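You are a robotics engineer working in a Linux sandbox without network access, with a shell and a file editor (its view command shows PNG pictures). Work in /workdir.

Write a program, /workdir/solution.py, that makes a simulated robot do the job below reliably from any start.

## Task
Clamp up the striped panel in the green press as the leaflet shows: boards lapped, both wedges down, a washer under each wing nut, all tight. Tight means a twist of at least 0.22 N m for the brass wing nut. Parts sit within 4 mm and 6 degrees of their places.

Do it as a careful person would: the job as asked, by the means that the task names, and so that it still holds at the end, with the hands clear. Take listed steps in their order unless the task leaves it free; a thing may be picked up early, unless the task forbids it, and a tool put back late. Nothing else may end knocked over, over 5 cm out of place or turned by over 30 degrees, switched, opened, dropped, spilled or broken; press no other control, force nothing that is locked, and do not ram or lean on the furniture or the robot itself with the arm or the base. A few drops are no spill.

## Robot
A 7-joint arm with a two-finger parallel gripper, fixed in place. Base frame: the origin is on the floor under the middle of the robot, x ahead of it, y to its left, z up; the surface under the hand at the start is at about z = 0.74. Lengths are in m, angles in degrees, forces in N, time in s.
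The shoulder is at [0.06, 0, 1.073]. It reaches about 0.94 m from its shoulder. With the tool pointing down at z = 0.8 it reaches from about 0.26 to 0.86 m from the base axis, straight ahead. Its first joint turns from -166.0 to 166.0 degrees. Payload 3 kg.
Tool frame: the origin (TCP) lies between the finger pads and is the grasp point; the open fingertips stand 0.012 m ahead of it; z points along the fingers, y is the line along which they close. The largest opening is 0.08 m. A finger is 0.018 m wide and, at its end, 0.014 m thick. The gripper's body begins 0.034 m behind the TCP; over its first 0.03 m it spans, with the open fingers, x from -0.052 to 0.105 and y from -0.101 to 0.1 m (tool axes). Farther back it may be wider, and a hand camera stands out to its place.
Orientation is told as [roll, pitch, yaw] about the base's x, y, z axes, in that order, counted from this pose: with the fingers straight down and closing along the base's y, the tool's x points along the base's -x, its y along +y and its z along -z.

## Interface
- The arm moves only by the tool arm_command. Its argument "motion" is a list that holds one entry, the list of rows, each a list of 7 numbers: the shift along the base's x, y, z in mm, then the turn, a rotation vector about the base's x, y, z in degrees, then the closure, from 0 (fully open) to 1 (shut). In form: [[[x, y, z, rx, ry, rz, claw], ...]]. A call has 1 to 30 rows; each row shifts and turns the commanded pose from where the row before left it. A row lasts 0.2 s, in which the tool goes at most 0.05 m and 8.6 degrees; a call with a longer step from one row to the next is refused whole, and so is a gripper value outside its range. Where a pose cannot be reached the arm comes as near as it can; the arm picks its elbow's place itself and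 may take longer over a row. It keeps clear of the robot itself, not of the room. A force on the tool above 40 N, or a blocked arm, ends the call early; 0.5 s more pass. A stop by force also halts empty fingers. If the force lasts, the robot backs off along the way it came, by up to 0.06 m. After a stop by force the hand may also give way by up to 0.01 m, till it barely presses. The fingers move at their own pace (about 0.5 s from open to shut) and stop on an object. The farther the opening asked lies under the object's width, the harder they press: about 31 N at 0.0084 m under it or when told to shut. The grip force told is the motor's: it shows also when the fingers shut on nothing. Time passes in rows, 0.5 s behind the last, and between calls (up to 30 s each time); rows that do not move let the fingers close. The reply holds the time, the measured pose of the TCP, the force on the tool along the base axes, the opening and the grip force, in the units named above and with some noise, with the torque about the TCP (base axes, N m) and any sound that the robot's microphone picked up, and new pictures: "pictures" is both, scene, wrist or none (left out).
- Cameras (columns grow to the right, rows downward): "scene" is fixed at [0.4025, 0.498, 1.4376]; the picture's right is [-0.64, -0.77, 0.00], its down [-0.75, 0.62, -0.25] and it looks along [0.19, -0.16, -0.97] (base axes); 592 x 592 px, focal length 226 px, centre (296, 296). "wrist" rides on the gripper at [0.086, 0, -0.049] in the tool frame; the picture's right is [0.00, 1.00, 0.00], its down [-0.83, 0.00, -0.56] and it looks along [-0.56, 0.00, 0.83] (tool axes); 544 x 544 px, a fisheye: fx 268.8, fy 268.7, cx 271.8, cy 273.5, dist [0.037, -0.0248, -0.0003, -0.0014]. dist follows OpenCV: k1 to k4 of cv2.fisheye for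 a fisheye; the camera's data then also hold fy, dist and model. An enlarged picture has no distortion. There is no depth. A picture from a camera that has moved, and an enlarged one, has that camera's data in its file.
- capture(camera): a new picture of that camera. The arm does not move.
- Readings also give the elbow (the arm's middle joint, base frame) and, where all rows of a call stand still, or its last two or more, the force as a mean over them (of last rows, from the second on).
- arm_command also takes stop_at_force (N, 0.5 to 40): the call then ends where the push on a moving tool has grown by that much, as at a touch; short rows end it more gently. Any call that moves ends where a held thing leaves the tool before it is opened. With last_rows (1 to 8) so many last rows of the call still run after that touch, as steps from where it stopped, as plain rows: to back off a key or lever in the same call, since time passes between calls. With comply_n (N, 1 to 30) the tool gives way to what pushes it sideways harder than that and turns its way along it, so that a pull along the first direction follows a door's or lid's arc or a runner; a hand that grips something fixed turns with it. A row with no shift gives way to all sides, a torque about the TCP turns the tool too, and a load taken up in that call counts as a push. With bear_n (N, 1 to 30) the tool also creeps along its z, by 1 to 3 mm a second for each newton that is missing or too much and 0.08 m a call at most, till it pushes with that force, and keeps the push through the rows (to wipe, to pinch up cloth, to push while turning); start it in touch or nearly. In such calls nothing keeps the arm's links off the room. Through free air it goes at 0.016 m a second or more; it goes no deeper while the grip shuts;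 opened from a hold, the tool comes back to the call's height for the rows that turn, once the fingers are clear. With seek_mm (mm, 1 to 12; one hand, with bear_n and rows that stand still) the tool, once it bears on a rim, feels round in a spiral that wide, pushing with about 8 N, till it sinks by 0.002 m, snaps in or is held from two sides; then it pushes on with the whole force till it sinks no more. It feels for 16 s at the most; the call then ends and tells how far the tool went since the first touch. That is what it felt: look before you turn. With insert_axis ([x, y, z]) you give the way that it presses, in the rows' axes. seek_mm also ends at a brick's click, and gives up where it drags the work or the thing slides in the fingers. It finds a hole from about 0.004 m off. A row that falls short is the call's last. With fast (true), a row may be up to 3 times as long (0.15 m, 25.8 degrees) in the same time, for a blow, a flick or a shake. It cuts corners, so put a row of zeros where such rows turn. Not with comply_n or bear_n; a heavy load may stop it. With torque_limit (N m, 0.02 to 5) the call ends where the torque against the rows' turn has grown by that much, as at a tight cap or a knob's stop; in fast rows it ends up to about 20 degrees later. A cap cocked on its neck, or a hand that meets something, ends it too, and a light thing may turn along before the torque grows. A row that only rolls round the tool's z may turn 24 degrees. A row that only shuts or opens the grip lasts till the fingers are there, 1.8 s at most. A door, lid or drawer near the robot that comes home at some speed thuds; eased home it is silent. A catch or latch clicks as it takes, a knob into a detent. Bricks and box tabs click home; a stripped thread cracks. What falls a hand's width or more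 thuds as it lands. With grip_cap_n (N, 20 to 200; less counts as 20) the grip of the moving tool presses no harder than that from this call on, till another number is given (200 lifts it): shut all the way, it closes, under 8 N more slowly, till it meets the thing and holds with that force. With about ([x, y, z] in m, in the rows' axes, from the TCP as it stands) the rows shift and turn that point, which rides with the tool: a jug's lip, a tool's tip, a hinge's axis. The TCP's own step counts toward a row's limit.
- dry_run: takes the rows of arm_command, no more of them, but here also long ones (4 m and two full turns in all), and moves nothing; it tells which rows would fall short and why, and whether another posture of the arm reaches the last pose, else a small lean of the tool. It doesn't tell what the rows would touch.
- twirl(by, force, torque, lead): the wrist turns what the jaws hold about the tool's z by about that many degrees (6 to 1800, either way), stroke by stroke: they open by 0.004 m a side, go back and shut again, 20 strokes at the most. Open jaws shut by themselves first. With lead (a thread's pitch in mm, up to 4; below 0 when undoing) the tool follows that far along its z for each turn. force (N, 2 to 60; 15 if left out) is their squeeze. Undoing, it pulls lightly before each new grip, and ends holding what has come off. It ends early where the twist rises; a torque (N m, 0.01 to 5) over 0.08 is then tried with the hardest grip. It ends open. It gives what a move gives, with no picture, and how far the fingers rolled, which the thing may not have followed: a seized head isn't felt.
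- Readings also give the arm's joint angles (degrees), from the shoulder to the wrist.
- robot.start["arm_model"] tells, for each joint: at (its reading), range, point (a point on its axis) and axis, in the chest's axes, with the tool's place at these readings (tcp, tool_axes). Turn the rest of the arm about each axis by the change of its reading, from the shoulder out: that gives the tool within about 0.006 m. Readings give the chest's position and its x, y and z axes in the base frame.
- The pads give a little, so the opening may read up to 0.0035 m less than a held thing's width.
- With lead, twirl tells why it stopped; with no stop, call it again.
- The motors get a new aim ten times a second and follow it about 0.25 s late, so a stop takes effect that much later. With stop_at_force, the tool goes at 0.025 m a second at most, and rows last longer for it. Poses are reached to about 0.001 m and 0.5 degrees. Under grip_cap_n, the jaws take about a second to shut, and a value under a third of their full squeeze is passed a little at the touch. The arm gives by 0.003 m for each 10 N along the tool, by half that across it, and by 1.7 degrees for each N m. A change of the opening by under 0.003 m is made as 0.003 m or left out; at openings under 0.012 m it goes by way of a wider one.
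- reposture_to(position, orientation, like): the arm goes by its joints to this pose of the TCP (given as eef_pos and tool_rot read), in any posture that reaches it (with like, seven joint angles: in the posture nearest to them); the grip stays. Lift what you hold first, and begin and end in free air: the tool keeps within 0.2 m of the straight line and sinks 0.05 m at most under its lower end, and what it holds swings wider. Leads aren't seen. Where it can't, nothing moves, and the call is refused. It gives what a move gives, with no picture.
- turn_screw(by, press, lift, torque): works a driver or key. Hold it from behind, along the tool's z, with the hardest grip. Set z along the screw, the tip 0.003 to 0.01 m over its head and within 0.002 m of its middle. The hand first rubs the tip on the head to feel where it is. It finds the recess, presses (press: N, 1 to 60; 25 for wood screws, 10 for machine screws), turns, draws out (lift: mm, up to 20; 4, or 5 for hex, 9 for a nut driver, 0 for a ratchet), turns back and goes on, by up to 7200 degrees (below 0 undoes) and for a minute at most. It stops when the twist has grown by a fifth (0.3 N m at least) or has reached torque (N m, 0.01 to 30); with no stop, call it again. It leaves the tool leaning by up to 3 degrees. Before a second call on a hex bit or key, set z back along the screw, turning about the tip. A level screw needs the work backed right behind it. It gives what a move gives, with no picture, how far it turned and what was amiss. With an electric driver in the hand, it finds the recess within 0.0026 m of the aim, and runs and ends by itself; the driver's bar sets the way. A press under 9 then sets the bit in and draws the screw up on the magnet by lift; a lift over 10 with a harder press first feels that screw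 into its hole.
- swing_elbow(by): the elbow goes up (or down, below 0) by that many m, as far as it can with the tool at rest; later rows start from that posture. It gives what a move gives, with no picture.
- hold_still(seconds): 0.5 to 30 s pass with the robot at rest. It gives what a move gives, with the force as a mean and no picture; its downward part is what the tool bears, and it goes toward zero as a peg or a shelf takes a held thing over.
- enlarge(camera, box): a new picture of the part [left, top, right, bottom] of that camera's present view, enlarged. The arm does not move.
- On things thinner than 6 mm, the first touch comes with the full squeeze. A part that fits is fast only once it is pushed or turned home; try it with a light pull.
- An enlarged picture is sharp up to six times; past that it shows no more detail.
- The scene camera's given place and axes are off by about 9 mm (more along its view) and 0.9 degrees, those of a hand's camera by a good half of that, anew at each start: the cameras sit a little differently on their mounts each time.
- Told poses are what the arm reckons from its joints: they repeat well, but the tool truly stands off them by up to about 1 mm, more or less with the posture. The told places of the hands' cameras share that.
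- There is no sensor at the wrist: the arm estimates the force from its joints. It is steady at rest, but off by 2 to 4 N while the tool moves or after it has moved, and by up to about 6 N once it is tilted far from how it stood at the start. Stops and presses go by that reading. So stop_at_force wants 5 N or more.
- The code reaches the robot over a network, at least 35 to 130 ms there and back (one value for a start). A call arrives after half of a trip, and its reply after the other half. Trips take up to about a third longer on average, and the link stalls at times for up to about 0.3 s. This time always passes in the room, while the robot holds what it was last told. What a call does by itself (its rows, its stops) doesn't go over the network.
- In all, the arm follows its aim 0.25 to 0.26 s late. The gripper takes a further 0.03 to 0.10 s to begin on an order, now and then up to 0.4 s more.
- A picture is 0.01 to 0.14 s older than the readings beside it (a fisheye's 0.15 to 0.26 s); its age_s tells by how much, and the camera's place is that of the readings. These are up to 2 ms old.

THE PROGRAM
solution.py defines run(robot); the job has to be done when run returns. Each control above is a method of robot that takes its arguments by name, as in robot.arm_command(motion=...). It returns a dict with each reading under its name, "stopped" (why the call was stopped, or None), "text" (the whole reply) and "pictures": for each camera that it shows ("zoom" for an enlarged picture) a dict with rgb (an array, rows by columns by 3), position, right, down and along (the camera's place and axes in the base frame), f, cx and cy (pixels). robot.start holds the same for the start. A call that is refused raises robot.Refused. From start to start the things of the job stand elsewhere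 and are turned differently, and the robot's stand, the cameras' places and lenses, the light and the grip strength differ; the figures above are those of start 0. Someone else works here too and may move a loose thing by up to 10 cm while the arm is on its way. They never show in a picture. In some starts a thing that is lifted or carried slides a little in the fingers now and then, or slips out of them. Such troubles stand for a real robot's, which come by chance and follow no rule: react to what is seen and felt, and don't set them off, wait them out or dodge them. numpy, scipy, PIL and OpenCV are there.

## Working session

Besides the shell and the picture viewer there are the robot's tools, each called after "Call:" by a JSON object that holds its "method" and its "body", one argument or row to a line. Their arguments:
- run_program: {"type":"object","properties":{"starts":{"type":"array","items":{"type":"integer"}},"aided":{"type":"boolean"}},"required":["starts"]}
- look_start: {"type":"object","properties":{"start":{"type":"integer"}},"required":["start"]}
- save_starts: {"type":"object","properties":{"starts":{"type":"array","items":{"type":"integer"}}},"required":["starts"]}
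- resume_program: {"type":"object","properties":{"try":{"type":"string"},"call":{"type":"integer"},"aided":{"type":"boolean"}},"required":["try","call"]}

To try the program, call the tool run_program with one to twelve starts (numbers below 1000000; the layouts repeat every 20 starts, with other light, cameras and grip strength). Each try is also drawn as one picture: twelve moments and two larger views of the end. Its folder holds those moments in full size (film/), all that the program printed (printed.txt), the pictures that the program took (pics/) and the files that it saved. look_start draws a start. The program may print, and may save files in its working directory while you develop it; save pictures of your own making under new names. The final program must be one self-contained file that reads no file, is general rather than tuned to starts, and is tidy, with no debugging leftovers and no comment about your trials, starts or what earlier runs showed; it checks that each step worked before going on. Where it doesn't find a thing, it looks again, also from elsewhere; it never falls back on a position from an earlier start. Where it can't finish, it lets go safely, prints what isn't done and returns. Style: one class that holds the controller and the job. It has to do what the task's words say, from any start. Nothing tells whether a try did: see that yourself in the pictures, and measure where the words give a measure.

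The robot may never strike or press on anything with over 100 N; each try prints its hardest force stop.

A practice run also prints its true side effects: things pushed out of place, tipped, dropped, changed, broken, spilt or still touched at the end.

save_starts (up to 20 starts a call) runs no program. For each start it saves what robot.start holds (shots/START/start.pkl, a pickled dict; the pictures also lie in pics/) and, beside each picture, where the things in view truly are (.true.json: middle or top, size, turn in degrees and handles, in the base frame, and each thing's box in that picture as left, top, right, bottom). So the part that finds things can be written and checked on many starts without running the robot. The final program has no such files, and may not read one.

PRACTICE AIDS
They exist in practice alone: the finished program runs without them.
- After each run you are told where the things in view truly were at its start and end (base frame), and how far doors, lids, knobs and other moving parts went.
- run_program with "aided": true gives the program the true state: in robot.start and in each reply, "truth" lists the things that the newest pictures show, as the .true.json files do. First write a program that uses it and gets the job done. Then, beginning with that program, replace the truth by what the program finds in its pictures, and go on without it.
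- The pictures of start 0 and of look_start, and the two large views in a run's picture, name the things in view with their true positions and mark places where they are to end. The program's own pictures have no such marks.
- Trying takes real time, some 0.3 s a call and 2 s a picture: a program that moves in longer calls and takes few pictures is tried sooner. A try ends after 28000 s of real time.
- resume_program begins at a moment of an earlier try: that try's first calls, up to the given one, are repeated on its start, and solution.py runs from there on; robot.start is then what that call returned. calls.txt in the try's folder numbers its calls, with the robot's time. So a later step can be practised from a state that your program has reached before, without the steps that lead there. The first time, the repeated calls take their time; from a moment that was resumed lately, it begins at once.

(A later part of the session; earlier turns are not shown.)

```bash
cd /workdir; cat src/c_motion.py src/e_arm.py
```

```text
# ---------------------------------------------------------------- paths

CRUISE_Z = BENCH_Z + 0.11
LANE = (-0.36, -0.07, 0), (0.36, -0.03, 1)
APPROACH = 0.045
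MOST_LEAN = 60
RELEASE_SLACK = 3 * MM
HAND_MARGIN = 2.2 * MM
SIDESTEP = np.array([5, 3, 8]) * MM
FEELERS = np.array([(0, 0), (0, 0), (1.1, 0), (-1.1, 0), (0, 1), (0, -1)]) * MM
STILL = np.zeros(6)


class Mishap(Exception):
    """A step did not go as planned."""


class OutOfReach(Mishap):
    """The arm cannot come to a pose."""


class Impasse(Mishap):
    """A part is not found, or cannot be taken."""


def lean_of(tool):
    return angle_between(tool[:3, 2], -UP)


def lean_and_yaw(frame):
    """A tool pose as a lean from the vertical, then a yaw that the wrist reaches without wrapping."""
    lean = rotation_between(-UP, frame[:3, 2])
    middle = heading(frame[:3, 3]) + 45
    yaw = middle + wrapped(heading(-lean.T @ frame[:3, 0]) - middle)
    return turn(UP, -yaw) @ Rotation.from_matrix(lean).as_rotvec(degrees=True), yaw


def poses_between(start, end, stride):
    """The poses of a straight move, a row apart. A last row of 3 mm lands the arm within about 0.2 mm."""
    (lean, yaw), (end_lean, end_yaw) = lean_and_yaw(start), lean_and_yaw(end)
    shift = end[:3, 3] - start[:3, 3]
    length = np.linalg.norm(shift) / MM
    angle = abs(end_yaw - yaw) + np.linalg.norm(end_lean - lean)
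    if length < 0.05 and angle < 0.05:
        return [start]
    tail = 3 / length if length > 6 and stride > 3 else 0
    rows = int(np.ceil(max(length * (1 - tail) / stride, angle / 8)))
    shares = np.unique([*np.linspace(0, 1 - tail, rows + 1), 1])
    axes = [turn(UP, yaw + (end_yaw - yaw) * share) @ turn(lean + (end_lean - lean) * share, 1) @ FINGERS_DOWN
            for share in np.minimum(shares / (1 - tail), 1)]
    return [pose(start[:3, 3] + shift * share, rotation) for share, rotation in zip(shares, axes)]


def rows_between(start, end, stride):
    way = poses_between(start, end, stride)
    return [np.r_[(after - before)[:3, 3] / MM,
                  Rotation.from_matrix(after[:3, :3] @ before[:3, :3].T).as_rotvec(degrees=True)]
            for before, after in zip(way, way[1:])]


def roll_rows(degrees, stride=22.5):
    """Rows that turn the hand about the vertical, clockwise if below 0."""
    count = max(1, int(np.ceil(abs(degrees) / stride)))
    return [(0, 0, 0, 0, 0, degrees / count)] * count


def along_tool(tool, length):
    return shifted(tool, tool[:3, 2] * length)


def hand_gap(tool, opening, obstacles, most=6 * MM):
    """How far the hand is from the bench and the obstacles, up to a most."""
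    hand = hand_parts(tool, opening, "body")
    most = min(most, *(lowest(part) - BENCH_Z for part in hand))
    for part, obstacle in product(hand, obstacles):
        if most > 0:
            most = gap_between(part, obstacle, most)
    return most


# ---------------------------------------------------------------- grips and places

NUT_GRIP = 10.5 * MM
NUT_FLATS = 22.5


def grips(centre, width, yaws, pitches=(0,), shifts=(0,), backs=(0,), sides=(0,), rolls=(0,), cost=0.0,
          exact=True):
    """Tool poses in a part's axes (mm). Only an exact grip will do to put the part into the press.

    Shifts go along the part, the first being the best; backs and sides move the pads off the centre.
    """
    return [SimpleNamespace(
        pose=pose((centre + shift * tool_axes(yaw)[:, 0]) * MM, tool_axes(yaw, pitch) @ turn((1, 0, 0), roll))
        @ pose((side * MM, 0, -back * MM)), width=width * MM, exact=exact,
        cost=cost + abs(pitch) / 30 + abs(roll) / 10 + abs(shift - shifts[0]) / 25 + (back + abs(side)) / 3)
        for yaw, pitch, shift, back, side, roll in product(yaws, pitches, shifts, backs, sides, rolls)]


def on_corners(kind, rough_grips):
    """Of some grips, those whose pads meet a part on two corners that about face each other, centred there."""
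    for grip in rough_grips:
        points = apply(inverse(grip.pose), SHAPES[kind].skin)
        met, covered = points[points[:, 2] < 12.7 * MM], points[points[:, 2] < 10 * MM]
        _, sides, depths = covered[[covered[:, 1].argmin(), covered[:, 1].argmax()]].T
        if np.ptp(met[:, 1]) < np.ptp(sides) + MM and np.ptp(depths) < 0.5 * np.ptp(sides):
            grip.pose, grip.width = grip.pose @ pose((0, sides.mean(), 0)), np.ptp(sides)
            yield grip


def board_grips(kind, middle, width):
    """A board goes into the press held by its upper half. To move it, it may be held in other ways too."""
    top, yaws, pitches = (middle, 0, 14.2), (90, -90), (0, -15, 15, -30, 30)
    shifts = (0, -22, 22, -45, 45, -65, 65, -75, 75)
    askew = grips((0, 0, 0), 0, yaws, pitches[:3], shifts, (4, 7, 9, 11),
                  rolls=(-11, 11, -24, 24, -42, 42), exact=False)
    return (grips(top, width, yaws, shifts=(8, -6, 25))
            + grips(top, width, yaws, pitches, shifts, exact=False)
            + grips(top, width, yaws, backs=(1.2,), cost=2, exact=False)
            + grips((0, 0, 6), 36.5, yaws, pitches, shifts, (0, 2, 4), cost=0.5, exact=False)
            + grips((0, 0, 0), 13.7, yaws, shifts=shifts, backs=(7,), rolls=(90, -90), exact=False)
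            + list(on_corners(kind, askew)))


GRIPS = {
    "caul": grips((0, 0, 12), 22, (0, 180), shifts=(42, 30, 55, 70), backs=(0, 2))
    + grips((0, 0, 12), 22, (0, 180), [20], shifts=(30, 25, 20, 15, 10), backs=(0, 2), cost=0.5)
    + grips((0, 0, 10), 22, (0, 180), (0, -20, 20, -35, 35), (0, *range(-130, 131, 20)), (0, 3), exact=False)
    + grips((0, 0, 0), 16, (0, 180), shifts=(0, -40, 40, -80, 80), backs=(15,), rolls=(90, -90), exact=False),
    "first board": board_grips("first board", -3.1, 29.8),
    "lapped board": board_grips("lapped board", -3.1, 29.8),
    "last board": board_grips("last board", 0, 36),
    "wedge": [grip for width, yaws in ((25.2, (90, -90)), (22, (0, 180))) for grip in
              grips((0, 0, 19), width, yaws, (0, -15, 15), backs=(0, 4, 8))
              + grips((0, 0, 12), width, yaws, range(-135, 136, 5), backs=(3, 7, 10), exact=False)]
    + [grip for height, yaw in product((0, -10, 10, -20, 20), range(0, 360, 90)) for grip in
       grips((0, 0, height), 22.6 + height / 9 if yaw % 180 else 22, [yaw], (-115, -90, -65, 65, 90, 115),
             backs=(7, 12, 15), rolls=(0, -15, 15), cost=6 + abs(height) / 10, exact=False)]
    + grips((0, 0, 0), 52, range(0, 360, 15), backs=(5, 10), rolls=(90, -90), exact=False),
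    "washer": grips((0, 0, 10.8), 24, range(0, 360, 15))
    + [grip for pitch in (-15, -28, 25, 35, 45) for grip in
       grips((0, 0, 9 * np.sin(np.radians(abs(pitch))) - 1.2), 24, range(0, 360, 15), [pitch],
             [np.copysign(6, pitch)], [12], exact=False)],
    "nut": grips(UP * NUT_GRIP / MM, 19.1, (-NUT_FLATS, 180 - NUT_FLATS), backs=(0, 2))
    + grips(UP * NUT_GRIP / MM, 19.1, (NUT_FLATS, 180 + NUT_FLATS, 0, 180), backs=(0, 2), cost=0.3)
    + grips((0, 0, 4), 19.1, (0, 180), range(-45, 46, 15), backs=(3, 6), cost=1, exact=False)
    + grips((0, 0, 10), 40.2, (90, -90), range(-165, 166, 3), backs=(6, 9), sides=(0, -6, 6), exact=False)
    + grips((0, 0, 7), 39.5, (90, -90), range(-165, 166, 5), backs=(9,), sides=(0, -6, 6), cost=6, exact=False)
    + grips((0, 0, 10), 39.3, (70, 110, -70, -110), range(-105, 106, 5), backs=(4, 6), sides=(0, -6, 6), cost=3,
            exact=False),
}


def order(kind, x, y, z, turns=(0, 180), most_drop=20, walnut=False):
    """A place in the press (mm), the ways that a part may be turned there and how far it may slide in."""
    return SimpleNamespace(kind=kind, walnut=walnut, most_drop=most_drop * MM,
                           seats=[pose(np.array([x, y, z]) * MM, turn(UP, angle)) for angle in turns])


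PANEL = [("first board", True), ("lapped board", False), ("lapped board", True),
         ("lapped board", False), ("lapped board", True), ("last board", False)]
FIRST_BOARD_X, BOARD_PITCH, BOARD_GAP = -83.2, 30, 0.7
WEDGE_DOWN = 64.7
THREAD_PITCH = 1.25 * MM
NUT_GAP = 0.2 * MM
NUT_SWEEP = 0.05
NUT_TORQUES = (0.5, 0.7)
STROKE_END = -45
# From which tilt and height a part that is let go still comes to rest upright.
RIGHTS_ITSELF = {"caul": (46, 30 * MM), "board": (46, 30 * MM), "wedge": (12, 6 * MM), "washer": (20, 6 * MM),
                 "nut": (44, 6 * MM)}
UPRIGHT = 0.67
ONLY_MOVED, SHUNNED = 50, 7
MAT_PLACES = (0.33, -0.33)
SEARCH_ROUNDS = [(MAT_PLACES, 0.34), ((0.4, 0, -0.4), 0.28), ((0.5, 0.2, -0.2, -0.5), 0.24)]
MOST_MISHAPS, MOST_IMPASSES = 10, 3


def cheapest_first(pairs):
    return sorted(pairs, key=lambda pair: pair[1])


def ways_to_stand(kind, grip):
    """(attitude, cost) pairs in which a gripped part can be let go over a mat so that it ends upright."""
    most_tilt, most_drop = RIGHTS_ITSELF[family_of(kind)]
    axis, ways = unit(np.cross(grip.pose[:3, 2], -UP)), []
    for tilt in np.arange(0, min(lean_of(grip.pose), most_tilt) + 0.1, 2)[::-1]:
        tool = resting(kind, (0, 0), turn(axis, tilt), most_drop).pose @ grip.pose
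        if min(map(lowest, hand_parts(tool, grip.width + 2 * RELEASE_SLACK, "body"))) < HAND_MARGIN:
            break
        ways.append((turn(axis, tilt), tilt / 3))
    return ways[-5:]


def behind(part, way, axes, level):
    """The tool's pose with the shut fingers just over a level, ready to push a part along a way."""
    tips = block((-9, 9), (-14.4, 14.4), (-4, 12)) * MM @ axes.T
    corners = part.shape.points @ part.pose[:3, :3].T
    place = part.pose[:3, 3] + way * ((corners @ way).min() - (tips @ way).max() - 4 * MM)
    return pose((*place[:2], level + 2 * MM - tips[:, 2].min()), axes)


def sunk_by(part, supports):
    """How far a thin part seems to lie under the surface that it rests on."""
    depth = height_under(part.pose[:3, 3], supports) - lowest(part) if part.kind == "washer" else 0.0
    return depth if 0 < depth < 2 * MM else 0.0


def settled(kind, frame, level):
    """A part as it comes to rest on a level: upright if it nearly is, else on the side that is lowest."""
    tops = [(0, 0.87, -0.5), (0, -0.87, -0.5), -UP] if kind == "nut" else [*np.eye(3), *-np.eye(3)]
    top = UP if frame[2, 2] > UPRIGHT else max(tops, key=frame[2, :3].dot)
    return resting(kind, frame[:3, 3], rotation_between(frame[:3, :3] @ top, UP) @ frame[:3, :3], level)


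def sits_at(part, goal):
    """Whether a part is upright, in line and close to a goal; wedges and nuts may be higher or lower."""
    off = inverse(goal) @ part.pose
    below, above = {"wedge": (6, 15), "nut": (10, 2)}.get(part.kind, (2.5, 2.5))
    in_line = part.kind in ("washer", "nut") or abs(wrapped(heading(off[:3, 0]), 180)) < 5
    return (np.linalg.norm(off[:2, 3]) < 4 * MM and -below < off[2, 3] / MM < above
            and angle_between(off[:3, 2], UP) < 5 and in_line)


# ---------------------------------------------------------------- the controller and the job

class PanelClamper:
    def __init__(self, robot):
        self.robot = robot
        self.reading = robot.start
        self.claw = 0.0
        self.arm = {key: np.array(value, float) for key, value in robot.start["arm_model"].items()}
        self.arm["axis"] = unit(self.arm["axis"])
        self.arm["tool"] = pose(self.arm["tcp"],
                                Rotation.from_matrix(self.arm["tool_axes"].T).as_matrix())
        self.chest = pose(robot.start["chest position"], np.array(robot.start["chest axes"]).T)
        self.lens = robot.start["pictures"]["wrist"]
        self.told_mount = inverse(self.tool) @ camera_pose(self.lens)
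        self.mount = self.told_mount
        self.press = None
        self.bench = None
        self.furniture = []
        self.placed = []
        self.loose = []
        self.wanted = None
        self.held = None
        self.failed_picks = []
        self.false_patches = []

    # ------------------------------------------------------------ moving

    @property
    def tool(self):
        tilt = Rotation.from_euler("xyz", self.reading["tool_rot"], degrees=True).as_matrix()
        return pose(self.reading["eef_pos"], tilt @ FINGERS_DOWN)

    @property
    def opening(self):
        return self.reading["gripper_width"]

    def joints_for(self, target):
        return solve_joints(self.arm, inverse(self.chest) @ target)

    def command(self, rows, **options):
        """Runs rows of shifts (mm) and turns (degrees); tells whether all of them ran."""
        rows = [[*map(float, row), self.claw] for row in rows]
        for first in range(0, len(rows), 30):
            try:
                self.reading = self.robot.arm_command(motion=[rows[first:first + 30]], **options)
            except self.robot.Refused as refusal:
                raise Mishap(f"a move was refused: {refusal}") from refusal
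            if self.reading["stopped"] or "out of reach" in self.reading["text"]:
                return False
        return True

    def move(self, *targets, stride=40, rest=0, **options):
        """Goes straight from pose to pose, by stride mm a row, and rests for some rows."""
        rows, start = [], self.tool
        for target in targets:
            rows += rows_between(start, target, stride)
            start = target
        return self.command(rows + [STILL] * rest, **options)

    def settle(self, target, tolerance):
        """Comes to a pose finely. The arm ignores steps under 1 mm, so it goes by way of a lift."""
        for _ in range(3):
            if np.linalg.norm(self.tool[:3, 3] - target[:3, 3]) < tolerance:
                return
            self.move(shifted(target, 3 * MM * UP))
            self.move(target, rest=1)

    def set_opening(self, opening):
        self.claw = float(np.clip(1 - opening / FULL_OPENING, 0, 1))
        self.command([STILL] * 2)

    def carried(self, tool):
        """The hand and what it holds, were the tool at this pose."""
        load = [thing(self.held.kind, tool @ self.held.in_hand)] if self.held else []
        return hand_parts(tool, self.opening, "body") + load

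    def leeway(self, tool):
        """How far the wrist, the hand and its load are from tall things."""
        tall = [part for part in self.furniture if part.kind in ("wall", "wall lamp", "leaflet")]
        moving = [thing("wrist", along_tool(tool, -0.21)), *self.carried(tool)]
        return min((gap_between(*pair, 0.03) for pair in product(moving, tall)), default=0.03)

    def in_reach(self, tool):
        """A pose in the air, moved as far away from the robot as the arm needs."""
        outward = 0.01 * unit(tool[:3, 3] * (1, 1, 0))
        return next((shifted(tool, outward * step) for step in range(20)
                     if self.joints_for(shifted(tool, outward * (step - 1))) is not None), tool)

    def route(self, target, short_cut):
        """Stops up in the air on the way to a pose; by the middle of the bench where a straight way is not clear."""
        ends = [self.in_reach(shifted(end, UP * max(0.0, CRUISE_Z - min(map(lowest, self.carried(end))))))
                for end in (self.tool, target)]
        way, needed = poses_between(*ends, 40), 0.8 * min(map(self.leeway, ends))
        if short_cut and all(self.leeway(step) >= needed and self.joints_for(step) is not None for step in way):
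            return ends
        lane = [way[0], way[len(way) // 2], way[-1]]
        if self.bench is not None:
            lane = [pose(apply(self.bench, np.clip(apply(inverse(self.bench), stop[:3, 3]), *LANE)), stop[:3, :3])
                    for stop in lane]
        return [ends[0], *map(self.in_reach, lane), ends[1]]

    def travel(self, target, rest=0):
        """Goes up, over everything on the bench, and down to a pose."""
        for short_cut in (True, False):
            if self.move(*self.route(target, short_cut), target, rest=rest):
                return
            if self.reading["stopped"]:
                raise Mishap(f"the arm was stopped on its way: {self.reading['stopped']}")
            self.lift_elbow(tolerance=0)
        raise OutOfReach("the arm did not reach its goal")

    def lift_elbow(self, tolerance=12):
        """The elbow wanders sideways over long moves; this brings it back over the arm."""
        joints = self.joints_for(self.tool)
        if joints is not None and abs(joints[4] - self.reading["joint angles"][4]) < tolerance:
            return
        place = self.tool[:2, 3] * np.clip(1, *np.array([0.4, 0.62]) / np.linalg.norm(self.tool[:2, 3]))
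        high = pose((*place, max(self.tool[2, 3], CRUISE_Z + 0.06)), tool_axes(lean_and_yaw(self.tool)[1]))
        joints = self.joints_for(high)
        if not self.move(*self.route(high, short_cut=True), high) and not self.reading["stopped"]:
            self.move(high, stride=15)
        if joints is not None and self.tool[2, 3] > CRUISE_Z:
            with suppress(self.robot.Refused):
                self.reading = self.robot.reposture_to(
                    position=high[:3, 3].tolist(), orientation=[0, 0, heading(-high[:3, 0])], like=joints.tolist())

    # ------------------------------------------------------------ looking

    def look(self, points):
        """An enlarged picture of the wrist camera that spans these points."""
        where = picture_pixels(self.lens, apply(inverse(self.tool @ self.mount), points))
        middle = np.clip((where.min(0) + where.max(0)) / 2, 90, 454)
        half = np.clip((where.max(0) - where.min(0)) / 2, 45, None)
        box = np.clip([*(middle - half), *(middle + half)], 40, 504).astype(int).tolist()
        picture = self.robot.enlarge(camera="wrist", box=box)["pictures"]["zoom"]
        tool = camera_pose(picture) @ inverse(self.told_mount)
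        return make_view(picture, tool, self.mount, self.opening)

    def bring_camera(self, eye, yaw, pitches=(0, -10, -20)):
        """Brings the camera to a place, or as near to it as the arm reaches."""
        for shift in sorted(lattice((240, 240, 0), 20), key=np.linalg.norm):
            for pitch in pitches:
                axes = tool_axes(yaw, pitch)
                target = pose(eye + shift - axes @ self.mount[:3, 3], axes)
                if (0.33 < np.linalg.norm(target[:2, 3]) < 0.9 and self.leeway(target) > 0.025
                        and self.joints_for(target) is not None):
                    self.travel(target, rest=2)
                    return
        raise OutOfReach("a viewpoint is out of reach")

    def look_round(self, centre, points, yaw, offsets, pitches=(0, -10, -20)):
        """Pictures of points from several places, given as offsets (ahead, left, up) from a centre."""
        views = []
        for offset in offsets:
            self.bring_camera(centre + turn(UP, yaw) @ offset, yaw, pitches)
            views.append(self.look(points))
        return views

    def spot_press(self):
        """The rough pose of the press, from the first pictures or from a look round."""
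        rough = green_base(self.robot.start["pictures"].values(), (0, 0), 0.9)
        for azimuth in (0, 45, -45, 90, -90):
            if rough is None:
                self.bring_camera(turn(UP, azimuth) @ (0.35, 0, 0) + (BENCH_Z + 0.38) * UP, azimuth, (20, 0))
                rough = green_base(self.robot.capture(camera="wrist")["pictures"].values(), (0, 0), 0.9)
        if rough is None:
            raise Mishap("the green press was not found")
        return rough

    def find_press(self):
        """Finds the press, and from it and the fingers how the camera truly sits on the hand."""
        rough = self.spot_press()
        for height in (0.28, 0.32, 0.25):
            centre, yaw = rough[:3, 3], heading(rough[:3, 1])
            frame = apply(rough, block((-185, 185), (-125, 125), (0, 60)) * MM)
            views = self.look_round(centre, frame, yaw, [(-0.06, 0, height + 0.06)], (20, 10, 0))
            self.lift_elbow()
            closer = green_base(self.robot.capture(camera="wrist")["pictures"].values(), centre[:2], 0.3)
            rough = rough if closer is None else closer
            views += self.look_round(centre, frame, yaw, [(-0.15, 0.12, height), (-0.15, -0.12, height)])
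            views += self.look_round(centre, frame, yaw + 90, [(-0.19, 0, height - 0.02)])
            self.travel(pose(apply(rough, (0, -0.04, 0.055)), tool_axes(yaw)), rest=2)
            views.append(self.look(apply(self.tool, block((0, 9), (-65, 65), (0, 60)) * MM)))
            press, mount = calibrate(rough, views, self.mount)
            if press.support > 0.55 and abs(lowest(press) - BENCH_Z) < 2.5 * MM:
                break
        if press.support < 0.55:
            raise Mishap("the press does not look as it should")
        self.press, self.mount = press, mount
        self.bench = pose((*press.pose[:2, 3], BENCH_Z), turn(UP, self.facing - 90))
        self.furniture = [thing("wall", self.bench @ pose(rotation=spin) @ pose((BENCH_HALF_LENGTH, 0, 0)))
                          for spin in spins(UP, (0, 180))] + [thing("wall lamp", self.bench)]

    @property
    def facing(self):
        """The heading across the press, away from the robot."""
        away = heading(self.press.pose[:3, 3])
        return away + wrapped(heading(self.press.pose[:3, 1]) - away, 180)

    def shift_press(self, seen):
        """Moves the press, and what is in it, along the bench to where it was seen."""
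        change = inverse(self.press.pose) @ seen.pose
        self.press.pose = self.press.pose @ pose(change[:3, 3] * (1, 1, 0), turn(UP, heading(change[:3, 0])))
        for part in self.placed:
            part.pose = self.press.pose @ part.seat

    def follow_press(self, view, others=(), reach=2.5, doubt=spread((1, 1, 0.25), (0.02, 0.02, 0.15))):
        """Corrects the press's place by a view, which also makes up for the arm's error in this posture."""
        others, seen = [*self.placed, *others], thing("press", self.press.pose)
        fit(seen, [view], others, reach=reach, doubt=doubt, play=EXACT)
        if seen.support < 0.5:
            moved, = search([thing("press", self.press.pose)], [view], lattice((9, 9, 0), 1), 1, others)
            fit(moved, [view], others, reach=reach, doubt=doubt, play=EXACT)
            seen = moved if moved.support > seen.support + 0.15 else seen
        if seen.support > 0.3:
            self.shift_press(seen)
        return seen.support > 0.3

    def find_press_again(self):
        centre = self.press.pose[:3, 3]
        frame = apply(self.press.pose, block((-230, 230), (-170, 170), (0, 60)) * MM)
        view, = self.look_round(centre, frame, self.facing, [(-0.12, 0, 0.32)])
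        wide = dict(reach=6, doubt=spread((8, 8, 0.25), (0.02, 0.02, 2)))
        if not self.follow_press(view, **wide):
            guesses = [thing("press", self.press.pose @ pose(rotation=spin))
                       for spin in spins(UP, range(-30, 31, 2))]
            self.shift_press(search(guesses, [view], lattice((110, 110, 0), 5), 5, others=())[0])
            self.follow_press(view, **wide)
```

```bash
cd /workdir; cat src/g_handle.py
```

```text
    # ------------------------------------------------------------ planning

    def obstacles(self, without=None):
        return [part for part in self.furniture + self.fixed + self.loose if part is not without]

    def reaches(self, tool):
        """Whether the arm comes to a pose and to one before it, with reach to spare and its wrist clear."""
        for back in (APPROACH, 0):
            joints = self.joints_for(along_tool(tool, -back))
            if joints is None or joints[3] < 37 or abs(joints[4]) > 115 or not -190 < joints[6] < 100:
                return False
            links = [thing("flange", along_tool(tool, -back)),
                     thing("wrist", pose(apply(self.chest, arm_frames(self.arm, joints)[0][5])))]
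            if (min(map(lowest, links)) < BENCH_Z + 0.015
                    or any(gap_between(*pair, 0.01) < 0.01 for pair in product(links, self.obstacles()))):
                return False
        return True

    def pick_option(self, part, at, grip):
        """The slack of each finger and the risk of taking a part at a pose by a grip, or None."""
        if lean_of(at @ grip.pose) > MOST_LEAN:
            return None
        obstacles = self.obstacles(without=part)
        at = shifted(at, UP * sunk_by(thing(part.kind, at), obstacles))
        tool, gaps = at @ grip.pose, {}
        for slack in (5 * MM, 3.2 * MM, 2 * MM):
            gaps[slack] = min(slack, hand_gap(tool, grip.width + 2 * slack, [*obstacles, thing(part.kind, at)]))
            if gaps[slack] > 0.7 * slack:
                break
        slack = max(gaps, key=lambda slack: round(gaps[slack], 4))
        if gaps[slack] < 0.5 * MM:
            return None
        gap = min(gaps[slack], hand_gap(tool, grip.width, obstacles),
                  hand_gap(along_tool(tool, -0.012), grip.width + 2 * slack, obstacles))
        if gap < 0.5 * MM or not self.reaches(tool):
            return None
        shunned = sum(np.abs(tool - failed).max() < 0.02 for failed in self.failed_picks)
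        stretch = max(0.0, 46 - self.joints_for(tool)[3]) / 3
        return slack, lean_of(tool) / 30 + max(0.0, 3 - gap / MM) + stretch + SHUNNED * shunned

    def release_height(self, part, tool, width, most):
        """How far over a pose the hand must let go of a part to touch nothing, or None."""
        obstacles = self.obstacles(without=part)

        def clear(rise):
            return all(hand_gap(shifted(tool, UP * rise), width + extra, obstacles, HAND_MARGIN) >= HAND_MARGIN
                       for extra in (2 * RELEASE_SLACK, 0))

        rises = np.arange(0, most + 0.1 * MM, 0.5 * MM)
        first = 0 if clear(0) else bisect_left(rises, True, key=clear) if clear(most) else None
        if first is None or first == len(rises) or not self.reaches(shifted(tool, UP * rises[first])):
            return None
        return rises[first]

    def landing(self, part, grip, goals, most_drop, budget=np.inf, known=None):
        """The best of some (goal, cost) pairs, given cheapest first, to bring a gripped part to, or None."""
        best, known = None, {} if known is None else known
        for goal, cost in islice(goals, 48):
            if cost >= budget:
                break
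            tool = goal @ grip.pose
            key = tuple(tool.round(4).ravel())
            if key not in known:
                known[key] = self.release_height(part, tool, grip.width, most_drop)
            if known[key] is not None and cost + known[key] / (5 * MM) < budget:
                budget = cost + known[key] / (5 * MM)
                best = SimpleNamespace(part=part, grip=grip, goal=goal, drop=known[key], cost=budget)
        return best

    def plan(self, part, grips, goals_for, most_drop):
        """The cheapest way to take a part and to bring it to one of the goals for that grip, or None."""
        best, least, known = None, np.inf, {}
        for grip in sorted(grips, key=lambda grip: grip.cost):
            option = grip.cost < least and self.pick_option(part, part.pose, grip)
            if option:
                slack, risk = option
                plan = self.landing(part, grip, goals_for(grip), most_drop, least - grip.cost - risk, known)
                if plan:
                    plan.slack, plan.risk, plan.cost = slack, risk, plan.cost + grip.cost + risk
                    best, least = plan, plan.cost
        return best

    def plan_for_press(self, part, place):
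        """Brings a part to its place with the camera looking ahead, or with a nut, ready for a half turn."""
        goals = [self.press.pose @ seat for seat in place.seats]
        facing = self.facing
        if part.kind == "nut":
            facing = heading(goals[0][:3, 3]) + STROKE_END + 180

        def goals_for(grip):
            return cheapest_first((goal, abs(wrapped(heading(-(goal @ grip.pose)[:3, 0]) - facing)) / 120)
                                  for goal in goals)

        return self.plan(part, [grip for grip in GRIPS[part.kind] if grip.exact], goals_for, place.most_drop)

    def room_on(self, mat, part):
        """A function that tells how far points on a mat are from its edges and from other things."""
        step, corner = 4 * MM, SHAPES["mat"].points.max(0)[:2]

        def cells(points):
            return ((apply(inverse(mat.pose), points)[..., :2] + corner) / step + 1).astype(np.int32)

        free = np.pad(np.ones((2 * corner[::-1] / step).astype(int), np.uint8), 1)
        for other in self.obstacles(without=part):
            if other.kind != "mat":
                cv2.fillConvexPoly(free, cv2.convexHull(cells(apply(other.pose, other.shape.points))), 0)
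        room = cv2.distanceTransform(free, cv2.DIST_L2, 3) * step
        return lambda points: sample(room, cells(points), 0)

    def goals_aside(self, part):
        """A function that gives (goal, cost) pairs on the mats for a grip.

        The part is stood upright where an exact grip can take it; failing that it is only moved to
        where it can be stood upright.
        """
        rooms = [(apply(mat.pose, lattice((105, 150, 0), 15)), heading(mat.pose[:3, 0]), self.room_on(mat, part))
                 for mat in self.mats]
        outline, known = part.shape.skin[::1 + len(part.shape.skin) // 60], {}
        exact = [grip for grip in GRIPS[part.kind] if grip.exact]
        righting = [grip for grip in GRIPS[part.kind]
                    if lean_of(part.pose @ grip.pose) <= MOST_LEAN and ways_to_stand(part.kind, grip)]

        def spots_for(attitude, cost):
            for (spots, mat_yaw, room), tool_yaw in product(rooms, range(0, 360, 90)):
                turned = turn(UP, mat_yaw + tool_yaw) @ attitude
                gaps = room(spots[:, None] + outline @ turned.T).min(1)
                costs = (np.maximum(0.06 - gaps, 0) / 0.02 + np.abs(np.hypot(*spots.T[:2]) - 0.55) / 0.1
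                         + np.linalg.norm(spots - part.pose[:3, 3], axis=1) / 0.3 + np.where(gaps < 0.008, np.inf, 0))
                for _ in range(5):
                    spot = spots[costs.argmin()]
                    twist = abs(wrapped(mat_yaw + tool_yaw - heading(spot) - 30)) / 180
                    if costs.min() < np.inf:
                        yield resting(part.kind, spot, turned, MAT_Z).pose, cost + costs.min() + twist
                    costs[np.linalg.norm(spots - spot, axis=1) < 0.04] = np.inf

        def handy(goal):
            key = tuple(goal.round(3).ravel())
            if key not in known:
                known[key] = any(self.pick_option(part, settled(part.kind, goal, MAT_Z).pose, grip)
                                 for grip in (exact if goal[2, 2] > UPRIGHT else righting))
            return known[key]

        def goals_for(grip):
            goals = []
            for attitude, cost in ways_to_stand(part.kind, grip) or [(part.pose[:3, :3], ONLY_MOVED)]:
                tool_yaw = lean_and_yaw(pose(rotation=attitude) @ grip.pose)[1]
                goals += spots_for(turn(UP, -tool_yaw) @ attitude, cost)
            return (pair for pair in cheapest_first(goals) if handy(pair[0]))

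        return goals_for

    def plan_push(self, part):
        """The shortest push of the shut fingers that brings a part to where it can be taken, or None."""
        obstacles, middle = self.obstacles(without=part), part.pose[:3, 3]
        top = apply(part.pose, part.shape.points)[:, 2].max()
        levels = [level for level in (BENCH_Z, MAT_Z, lowest(part)) if level < top - 3.5 * MM]
        leans = spins(unit(np.cross(middle, UP)), (0, 15, 35) if np.hypot(*middle[:2]) > 0.6 else (0, -20))
        if gap_between(part, self.press, 0.05) < 0.05:
            leans += spins(self.press.pose[:3, 1] * np.sign(apply(inverse(self.press.pose), middle)[0]), (28, 45))
        angles = [*heading(long_axis(part)) + np.arange(0, 360, 90 if part.shape.radius > 0.05 else 45),
                  *self.facing + np.arange(0, 360, 90)]
        for length, angle in product((0.02, 0.035, 0.05, 0.07, 0.1), angles):
            way = turn(UP, angle)[:, 0]
            moved = [thing(part.kind, shifted(part.pose, way * length * share)) for share in (0.3, 0.6, 1)]
            goal = settled(part.kind, moved[-1].pose, height_under(middle + way * length, self.mats + self.fixed))
            if (apply(inverse(self.bench), goal.pose[:3, 3])[1] < BENCH_FRONT + 0.02
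                    or any(gap_between(*pair) < -1.5 * MM for pair in product([*moved, goal], obstacles))):
                continue
            for left, lean, level, twist in product((0, 4 * MM, -4 * MM), leans, levels, (90, -90, 0, 180)):
                start = shifted(behind(part, way, lean @ tool_axes(angle + twist), level), left * np.cross(UP, way))
                path = [shifted(start, way * step) for step in np.linspace(0, length + 4 * MM, 4)]
                if all(hand_gap(tool, 0, obstacles) > MM and self.reaches(tool) for tool in path):
                    if any(self.pick_option(part, goal.pose, grip) for grip in GRIPS[part.kind]):
                        return SimpleNamespace(part=part, start=start, end=path[-1], goal=goal.pose)
                    break
        return None

    # ------------------------------------------------------------ handling

    def lower(self, target, force=8):
        """Goes to a pose, the last stretch slowly; tells whether it got there without a touch."""
        way = target[:3, 3] - self.tool[:3, 3]
        near = shifted(target, -unit(way) * min(np.linalg.norm(way), 0.012))
        rows = rows_between(self.tool, near, 4.5) + rows_between(near, target, 2.5)
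        return self.command(rows, stop_at_force=force)

    def look_at(self, part, margin=0.01, ahead=0.03):
        """A picture of a part, or of as much of it as is not farther ahead of the fingers than this."""
        points = apply(inverse(self.tool) @ part.pose, part.shape.skin)
        points = points[points[:, 0] > min(-ahead, points[:, 0].max() - 0.06)]
        return self.look(apply(self.tool, points + margin * unit(points - points.mean(0))))

    def see_again(self, part):
        """Takes a part off the loose ones, makes sure that it is still there and corrects its pose."""
        self.loose.remove(part)
        self.wanted = part
        fit(part, [self.look_at(part)], self.obstacles(), reach=2.5, doubt=spread((1.5, 1.5, 0.4), (0.5, 0.5, 1.5)))
        if part.support < 0.35:
            raise Mishap(f"the {part.kind} is no longer where it was")

    def pick(self, plan):
        part, grip = plan.part, plan.grip
        self.failed_picks.append(part.pose @ grip.pose)
        self.set_opening(grip.width + 2 * plan.slack)
        self.travel(along_tool(part.pose @ grip.pose, -APPROACH), rest=2)
        self.see_again(part)
        tool = part.pose @ grip.pose
        self.move(along_tool(tool, -0.028), stride=15)
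        if not self.lower(tool) or np.linalg.norm((self.tool - tool)[:3, 3]) > 2 * MM:
            raise Mishap(f"the fingers did not get round the {part.kind}")
        self.set_opening(0)
        if not -4.5 * MM < self.opening - grip.width < 2 * MM:
            raise Mishap(f"the fingers did not close on the {part.kind}")
        self.failed_picks.pop()
        part.taken_as = shifted(inverse(grip.pose), (inverse(self.tool) @ tool)[:3, 3] * (1, 0, 1))
        if not self.move(shifted(self.tool, 0.015 * UP), stride=5, stop_at_force=12):
            raise Mishap(f"the {part.kind} did not come up")
        part.grip, part.in_hand, self.held = grip, part.taken_as, part

    def see_in_hand(self):
        """Finds how the held part sits in the fingers, which square it but may let it slide.

        Between two pictures the hand comes down a little, so that only the part keeps its place in them.
        """
        part, views = self.held, []
        for step in (None, SIDESTEP):
            if step is not None:
                self.move(self.tool @ pose(step), stride=6, rest=2)
            if self.opening < 2.5 * MM:
                raise Mishap(f"the {part.kind} has slipped out of the fingers")
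            views.append(self.look_at(thing(part.kind, self.tool @ part.taken_as), 0.014, 0.09))
        view = views[1]
        view.layers += views[0].layers
        part.pose = view.tool @ part.taken_as
        twists = spins((0, 1, 0), range(-24, 25, 3)) + spins(UP, (NUT_FLATS, -NUT_FLATS)) * (part.kind == "nut")
        doubts = spread((2, 0.3, 0.35), (0.3, 1.5, 0.3)), spread((4, 0.3, 4), (0.3, 5, 0.3))
        stayed = relocate(part, view, (), view.tool, twists, (12, 0, 9), doubts)
        if part.support < 0.2:
            raise Mishap(f"the {part.kind} does not sit well in the fingers")
        part.in_hand = inverse(view.tool) @ part.pose
        if not stayed:
            part.taken_as = part.in_hand

    def let_go(self):
        width, self.held = self.held.grip.width, None
        self.set_opening(width + 2 * RELEASE_SLACK)
        self.move(along_tool(self.tool, -APPROACH), stride=12, rest=2)

    def lay_aside(self, plan):
        """Sets the held part down on a mat, and sees how it has come to lie."""
        part = self.held
        self.travel(shifted(plan.goal, UP * 0.04) @ plan.grip.pose, rest=2)
        with suppress(Mishap):
            self.see_in_hand()
        target = plan.goal @ inverse(part.in_hand)
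        drop = self.release_height(part, target, part.grip.width, plan.drop + 4 * MM)
        self.lower(shifted(plan.goal, UP * plan.drop) @ plan.grip.pose if drop is None
                   else shifted(target, UP * drop))
        self.let_go()
        part.pose, self.wanted = plan.goal, None
        self.find_again(part, stayed=True)

    def push(self, plan):
        """Pushes a part along the bench, and sees how it has come to lie."""
        part = plan.part
        self.set_opening(0)
        self.travel(along_tool(plan.start, -APPROACH), rest=2)
        self.see_again(part)
        if not self.lower(plan.start):
            raise Mishap(f"the fingers did not get behind the {part.kind}")
        self.move(plan.end, stride=4, stop_at_force=12)
        self.move(shifted(self.tool, 3 * MM * unit((plan.start - plan.end)[:3, 3])))
        part.pose, self.wanted = plan.goal, None
        self.find_again(part, stayed=True)

    def plan_aside(self, parts):
        """The best way to lay one of some parts aside, or None."""
        plans = []
        for part in reversed(parts):
            if all(plan.cost > ONLY_MOVED for plan in plans):
                most_drop = RIGHTS_ITSELF[family_of(part.kind)][1]
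                plans += filter(None, [self.plan(part, GRIPS[part.kind], self.goals_aside(part), most_drop)])
        return min(plans, key=lambda plan: plan.cost, default=None)

    def make_handy(self, parts):
        """None of these parts can be taken as its place needs it: moves one of them, or what hems it in."""
        plan = self.plan_aside(parts)
        push = None if plan and plan.risk < SHUNNED else next(filter(None, map(self.plan_push, parts)), None)
        if push:
            return self.push(push)
        plan = plan or self.plan_aside([other for other in self.loose if other not in parts
                                        and any(gap_between(part, other, 0.03) < 0.03 for part in parts)])
        if plan is None:
            self.wanted = parts[0]
            self.loose.remove(parts[0])
            raise Impasse(f"there is no way to take the {parts[0].kind}")
        self.pick(plan)
        return self.lay_aside(plan)

    def fetch(self, place):
        """Takes a part for a place; returns the seat that its grip suits."""
        for _ in range(5):
            self.lift_elbow()
            parts = self.parts_for(place)
            if not parts:
                raise Impasse(f"no {place.kind} was found")
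            parts = list(filter(self.on_press, parts)) or parts
            plans = []
            for part in parts:
                if all(plan.risk > 0.8 for plan in plans):
                    plans += filter(None, [self.plan_for_press(part, place)])
            if plans:
                plan = min(plans, key=lambda plan: plan.cost)
                self.pick(plan)
                return inverse(self.press.pose) @ plan.goal
            self.make_handy(parts)
        raise Mishap(f"the {place.kind} does not come to lie as it is needed")

    def free_hand(self):
        """After a mishap: sets down what is still held, opens the fingers and draws back."""
        self.command([STILL] * 2)
        part = self.held
        if part:
            part.pose = self.tool @ part.in_hand
        if part and self.opening > 2.5 * MM:
            self.move(shifted(self.tool, 0.02 * UP), stride=6)
            plan = self.landing(part, part.grip, self.goals_aside(part)(part.grip), 0.02)
            if plan is None:
                raise Mishap(f"there is no room to set the {part.kind} down")
            self.lay_aside(plan)
        else:
            self.held = None
            if self.claw == 1 and self.opening > 2.5 * MM:
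                self.set_opening(self.opening + 0.008)
            self.move(along_tool(self.tool, -APPROACH), stride=12)

    def recover(self):
        self.free_hand()
        self.set_opening(FULL_OPENING)
        self.find_press_again()
        part, self.wanted = self.wanted, None
        if part:
            self.find_again(part, stayed=self.on_press(part))

    def persist(self, what, action, *arguments):
        """Does something, and tries anew after a mishap."""
        mishaps = []
        while len(mishaps) < MOST_MISHAPS and mishaps.count(Impasse) < MOST_IMPASSES:
            try:
                if mishaps:
                    self.recover()
                return action(*arguments)
            except Mishap as mishap:
                print(f"A try with the {what} failed: {mishap}.")
                mishaps.append(type(mishap))
        raise Mishap(f"every try with the {what} failed")

    def install(self, place, put):
        """Fetches a part and puts it in its place, unless a try that seemed to fail has left it there."""
        def attempt():
            for part, seat in product(self.loose, place.seats):
                if part.kind == place.kind and sits_at(part, self.press.pose @ seat):
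                    self.loose.remove(part)
                    return self.count_in(part)
            return put(self.fetch(place), place.most_drop)

        return self.persist(place.kind, attempt)

    # ------------------------------------------------------------ putting parts in

    def hand_at(self, x, y, z):
        """The tool's pose at a point of the press (mm), the fingers closing along the press."""
        return pose(apply(self.press.pose, np.array([x, y, z]) * MM),
                    tool_axes(self.facing))

    def hover(self, seat):
        """Holds the part just over its seat; returns the tool's pose that would put it there."""
        part, rise = self.held, 0.0

        def tool_over_seat(height):
            return self.press.pose @ shifted(seat, UP * height) @ inverse(part.in_hand)

        def check_press():
            part.pose = self.tool @ part.in_hand
            view = self.look(apply(self.tool, block((-30, 75), (-60, 60), (5, 50)) * MM))
            if not self.follow_press(view, [part]):
                raise Mishap("the press is no longer where it was")

        while min(gap_between(self.carried(tool_over_seat(rise))[-1], other) for other in self.fixed) < 3 * MM:
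            rise += MM
        self.travel(tool_over_seat(rise + 0.03), rest=2)
        check_press()
        for _ in range(3):
            before = part.in_hand
            self.move(tool_over_seat(rise + 0.012) @ pose(-SIDESTEP), stride=6, rest=2)
            check_press()
            self.see_in_hand()
            if angle_between(before[:3, 2], part.in_hand[:3, 2]) < 4:
                break
        self.move(tool_over_seat(rise + 0.006), tool_over_seat(rise), stride=6, rest=1)
        self.settle(tool_over_seat(rise), 0.25 * MM)
        return tool_over_seat(0)

    def insert(self, seat, most_drop, force=8, short=2 * MM):
        """Lowers the held part toward its seat, as far as the hand has room. If it sticks, tries beside that."""
        part = self.held
        for aside in FEELERS:
            seated = self.hover(shifted(seat, (seat @ inverse(part.in_hand))[:3, :2] @ aside))
            drop = self.release_height(part, seated, part.grip.width, most_drop + 4 * MM)
            if drop is None:
                raise Mishap(f"the {part.kind} has slid too far in the fingers")
            self.lower(shifted(seated, UP * drop), force)
            if self.tool[2, 3] < seated[2, 3] + drop + short:
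                return
            self.move(shifted(self.tool, 0.01 * UP), stride=5)
        raise Mishap(f"the {part.kind} did not go in")

    def see_placed(self, part, seat):
        """Finds a part that was let go near its seat; tells whether it sits there."""
        part.pose = self.press.pose @ seat
        view = self.look(apply(self.tool, block((-60, 90), (-80, 80), (45, 80)) * MM))
        self.follow_press(view, [part])
        part.pose = self.press.pose @ seat
        relocate(part, view, self.fixed, part.pose, spins(UP, np.linspace(-3, 3, 9)), (6, 0, 0),
                 [spread((2, 0.7, 0.7), 1)] * 2)
        return part.support > 0.28 and sits_at(part, self.press.pose @ seat)

    def count_in(self, part):
        part.seat, self.wanted = inverse(self.press.pose) @ part.pose, None
        self.placed.append(part)
        return part

    def put(self, seat, most_drop):
        part = self.held
        self.insert(seat, most_drop)
        self.let_go()
        if not self.see_placed(part, seat):
            part.pose = self.press.pose @ seat
            raise Mishap(f"the {part.kind} does not sit in its place")
        return self.count_in(part)
```

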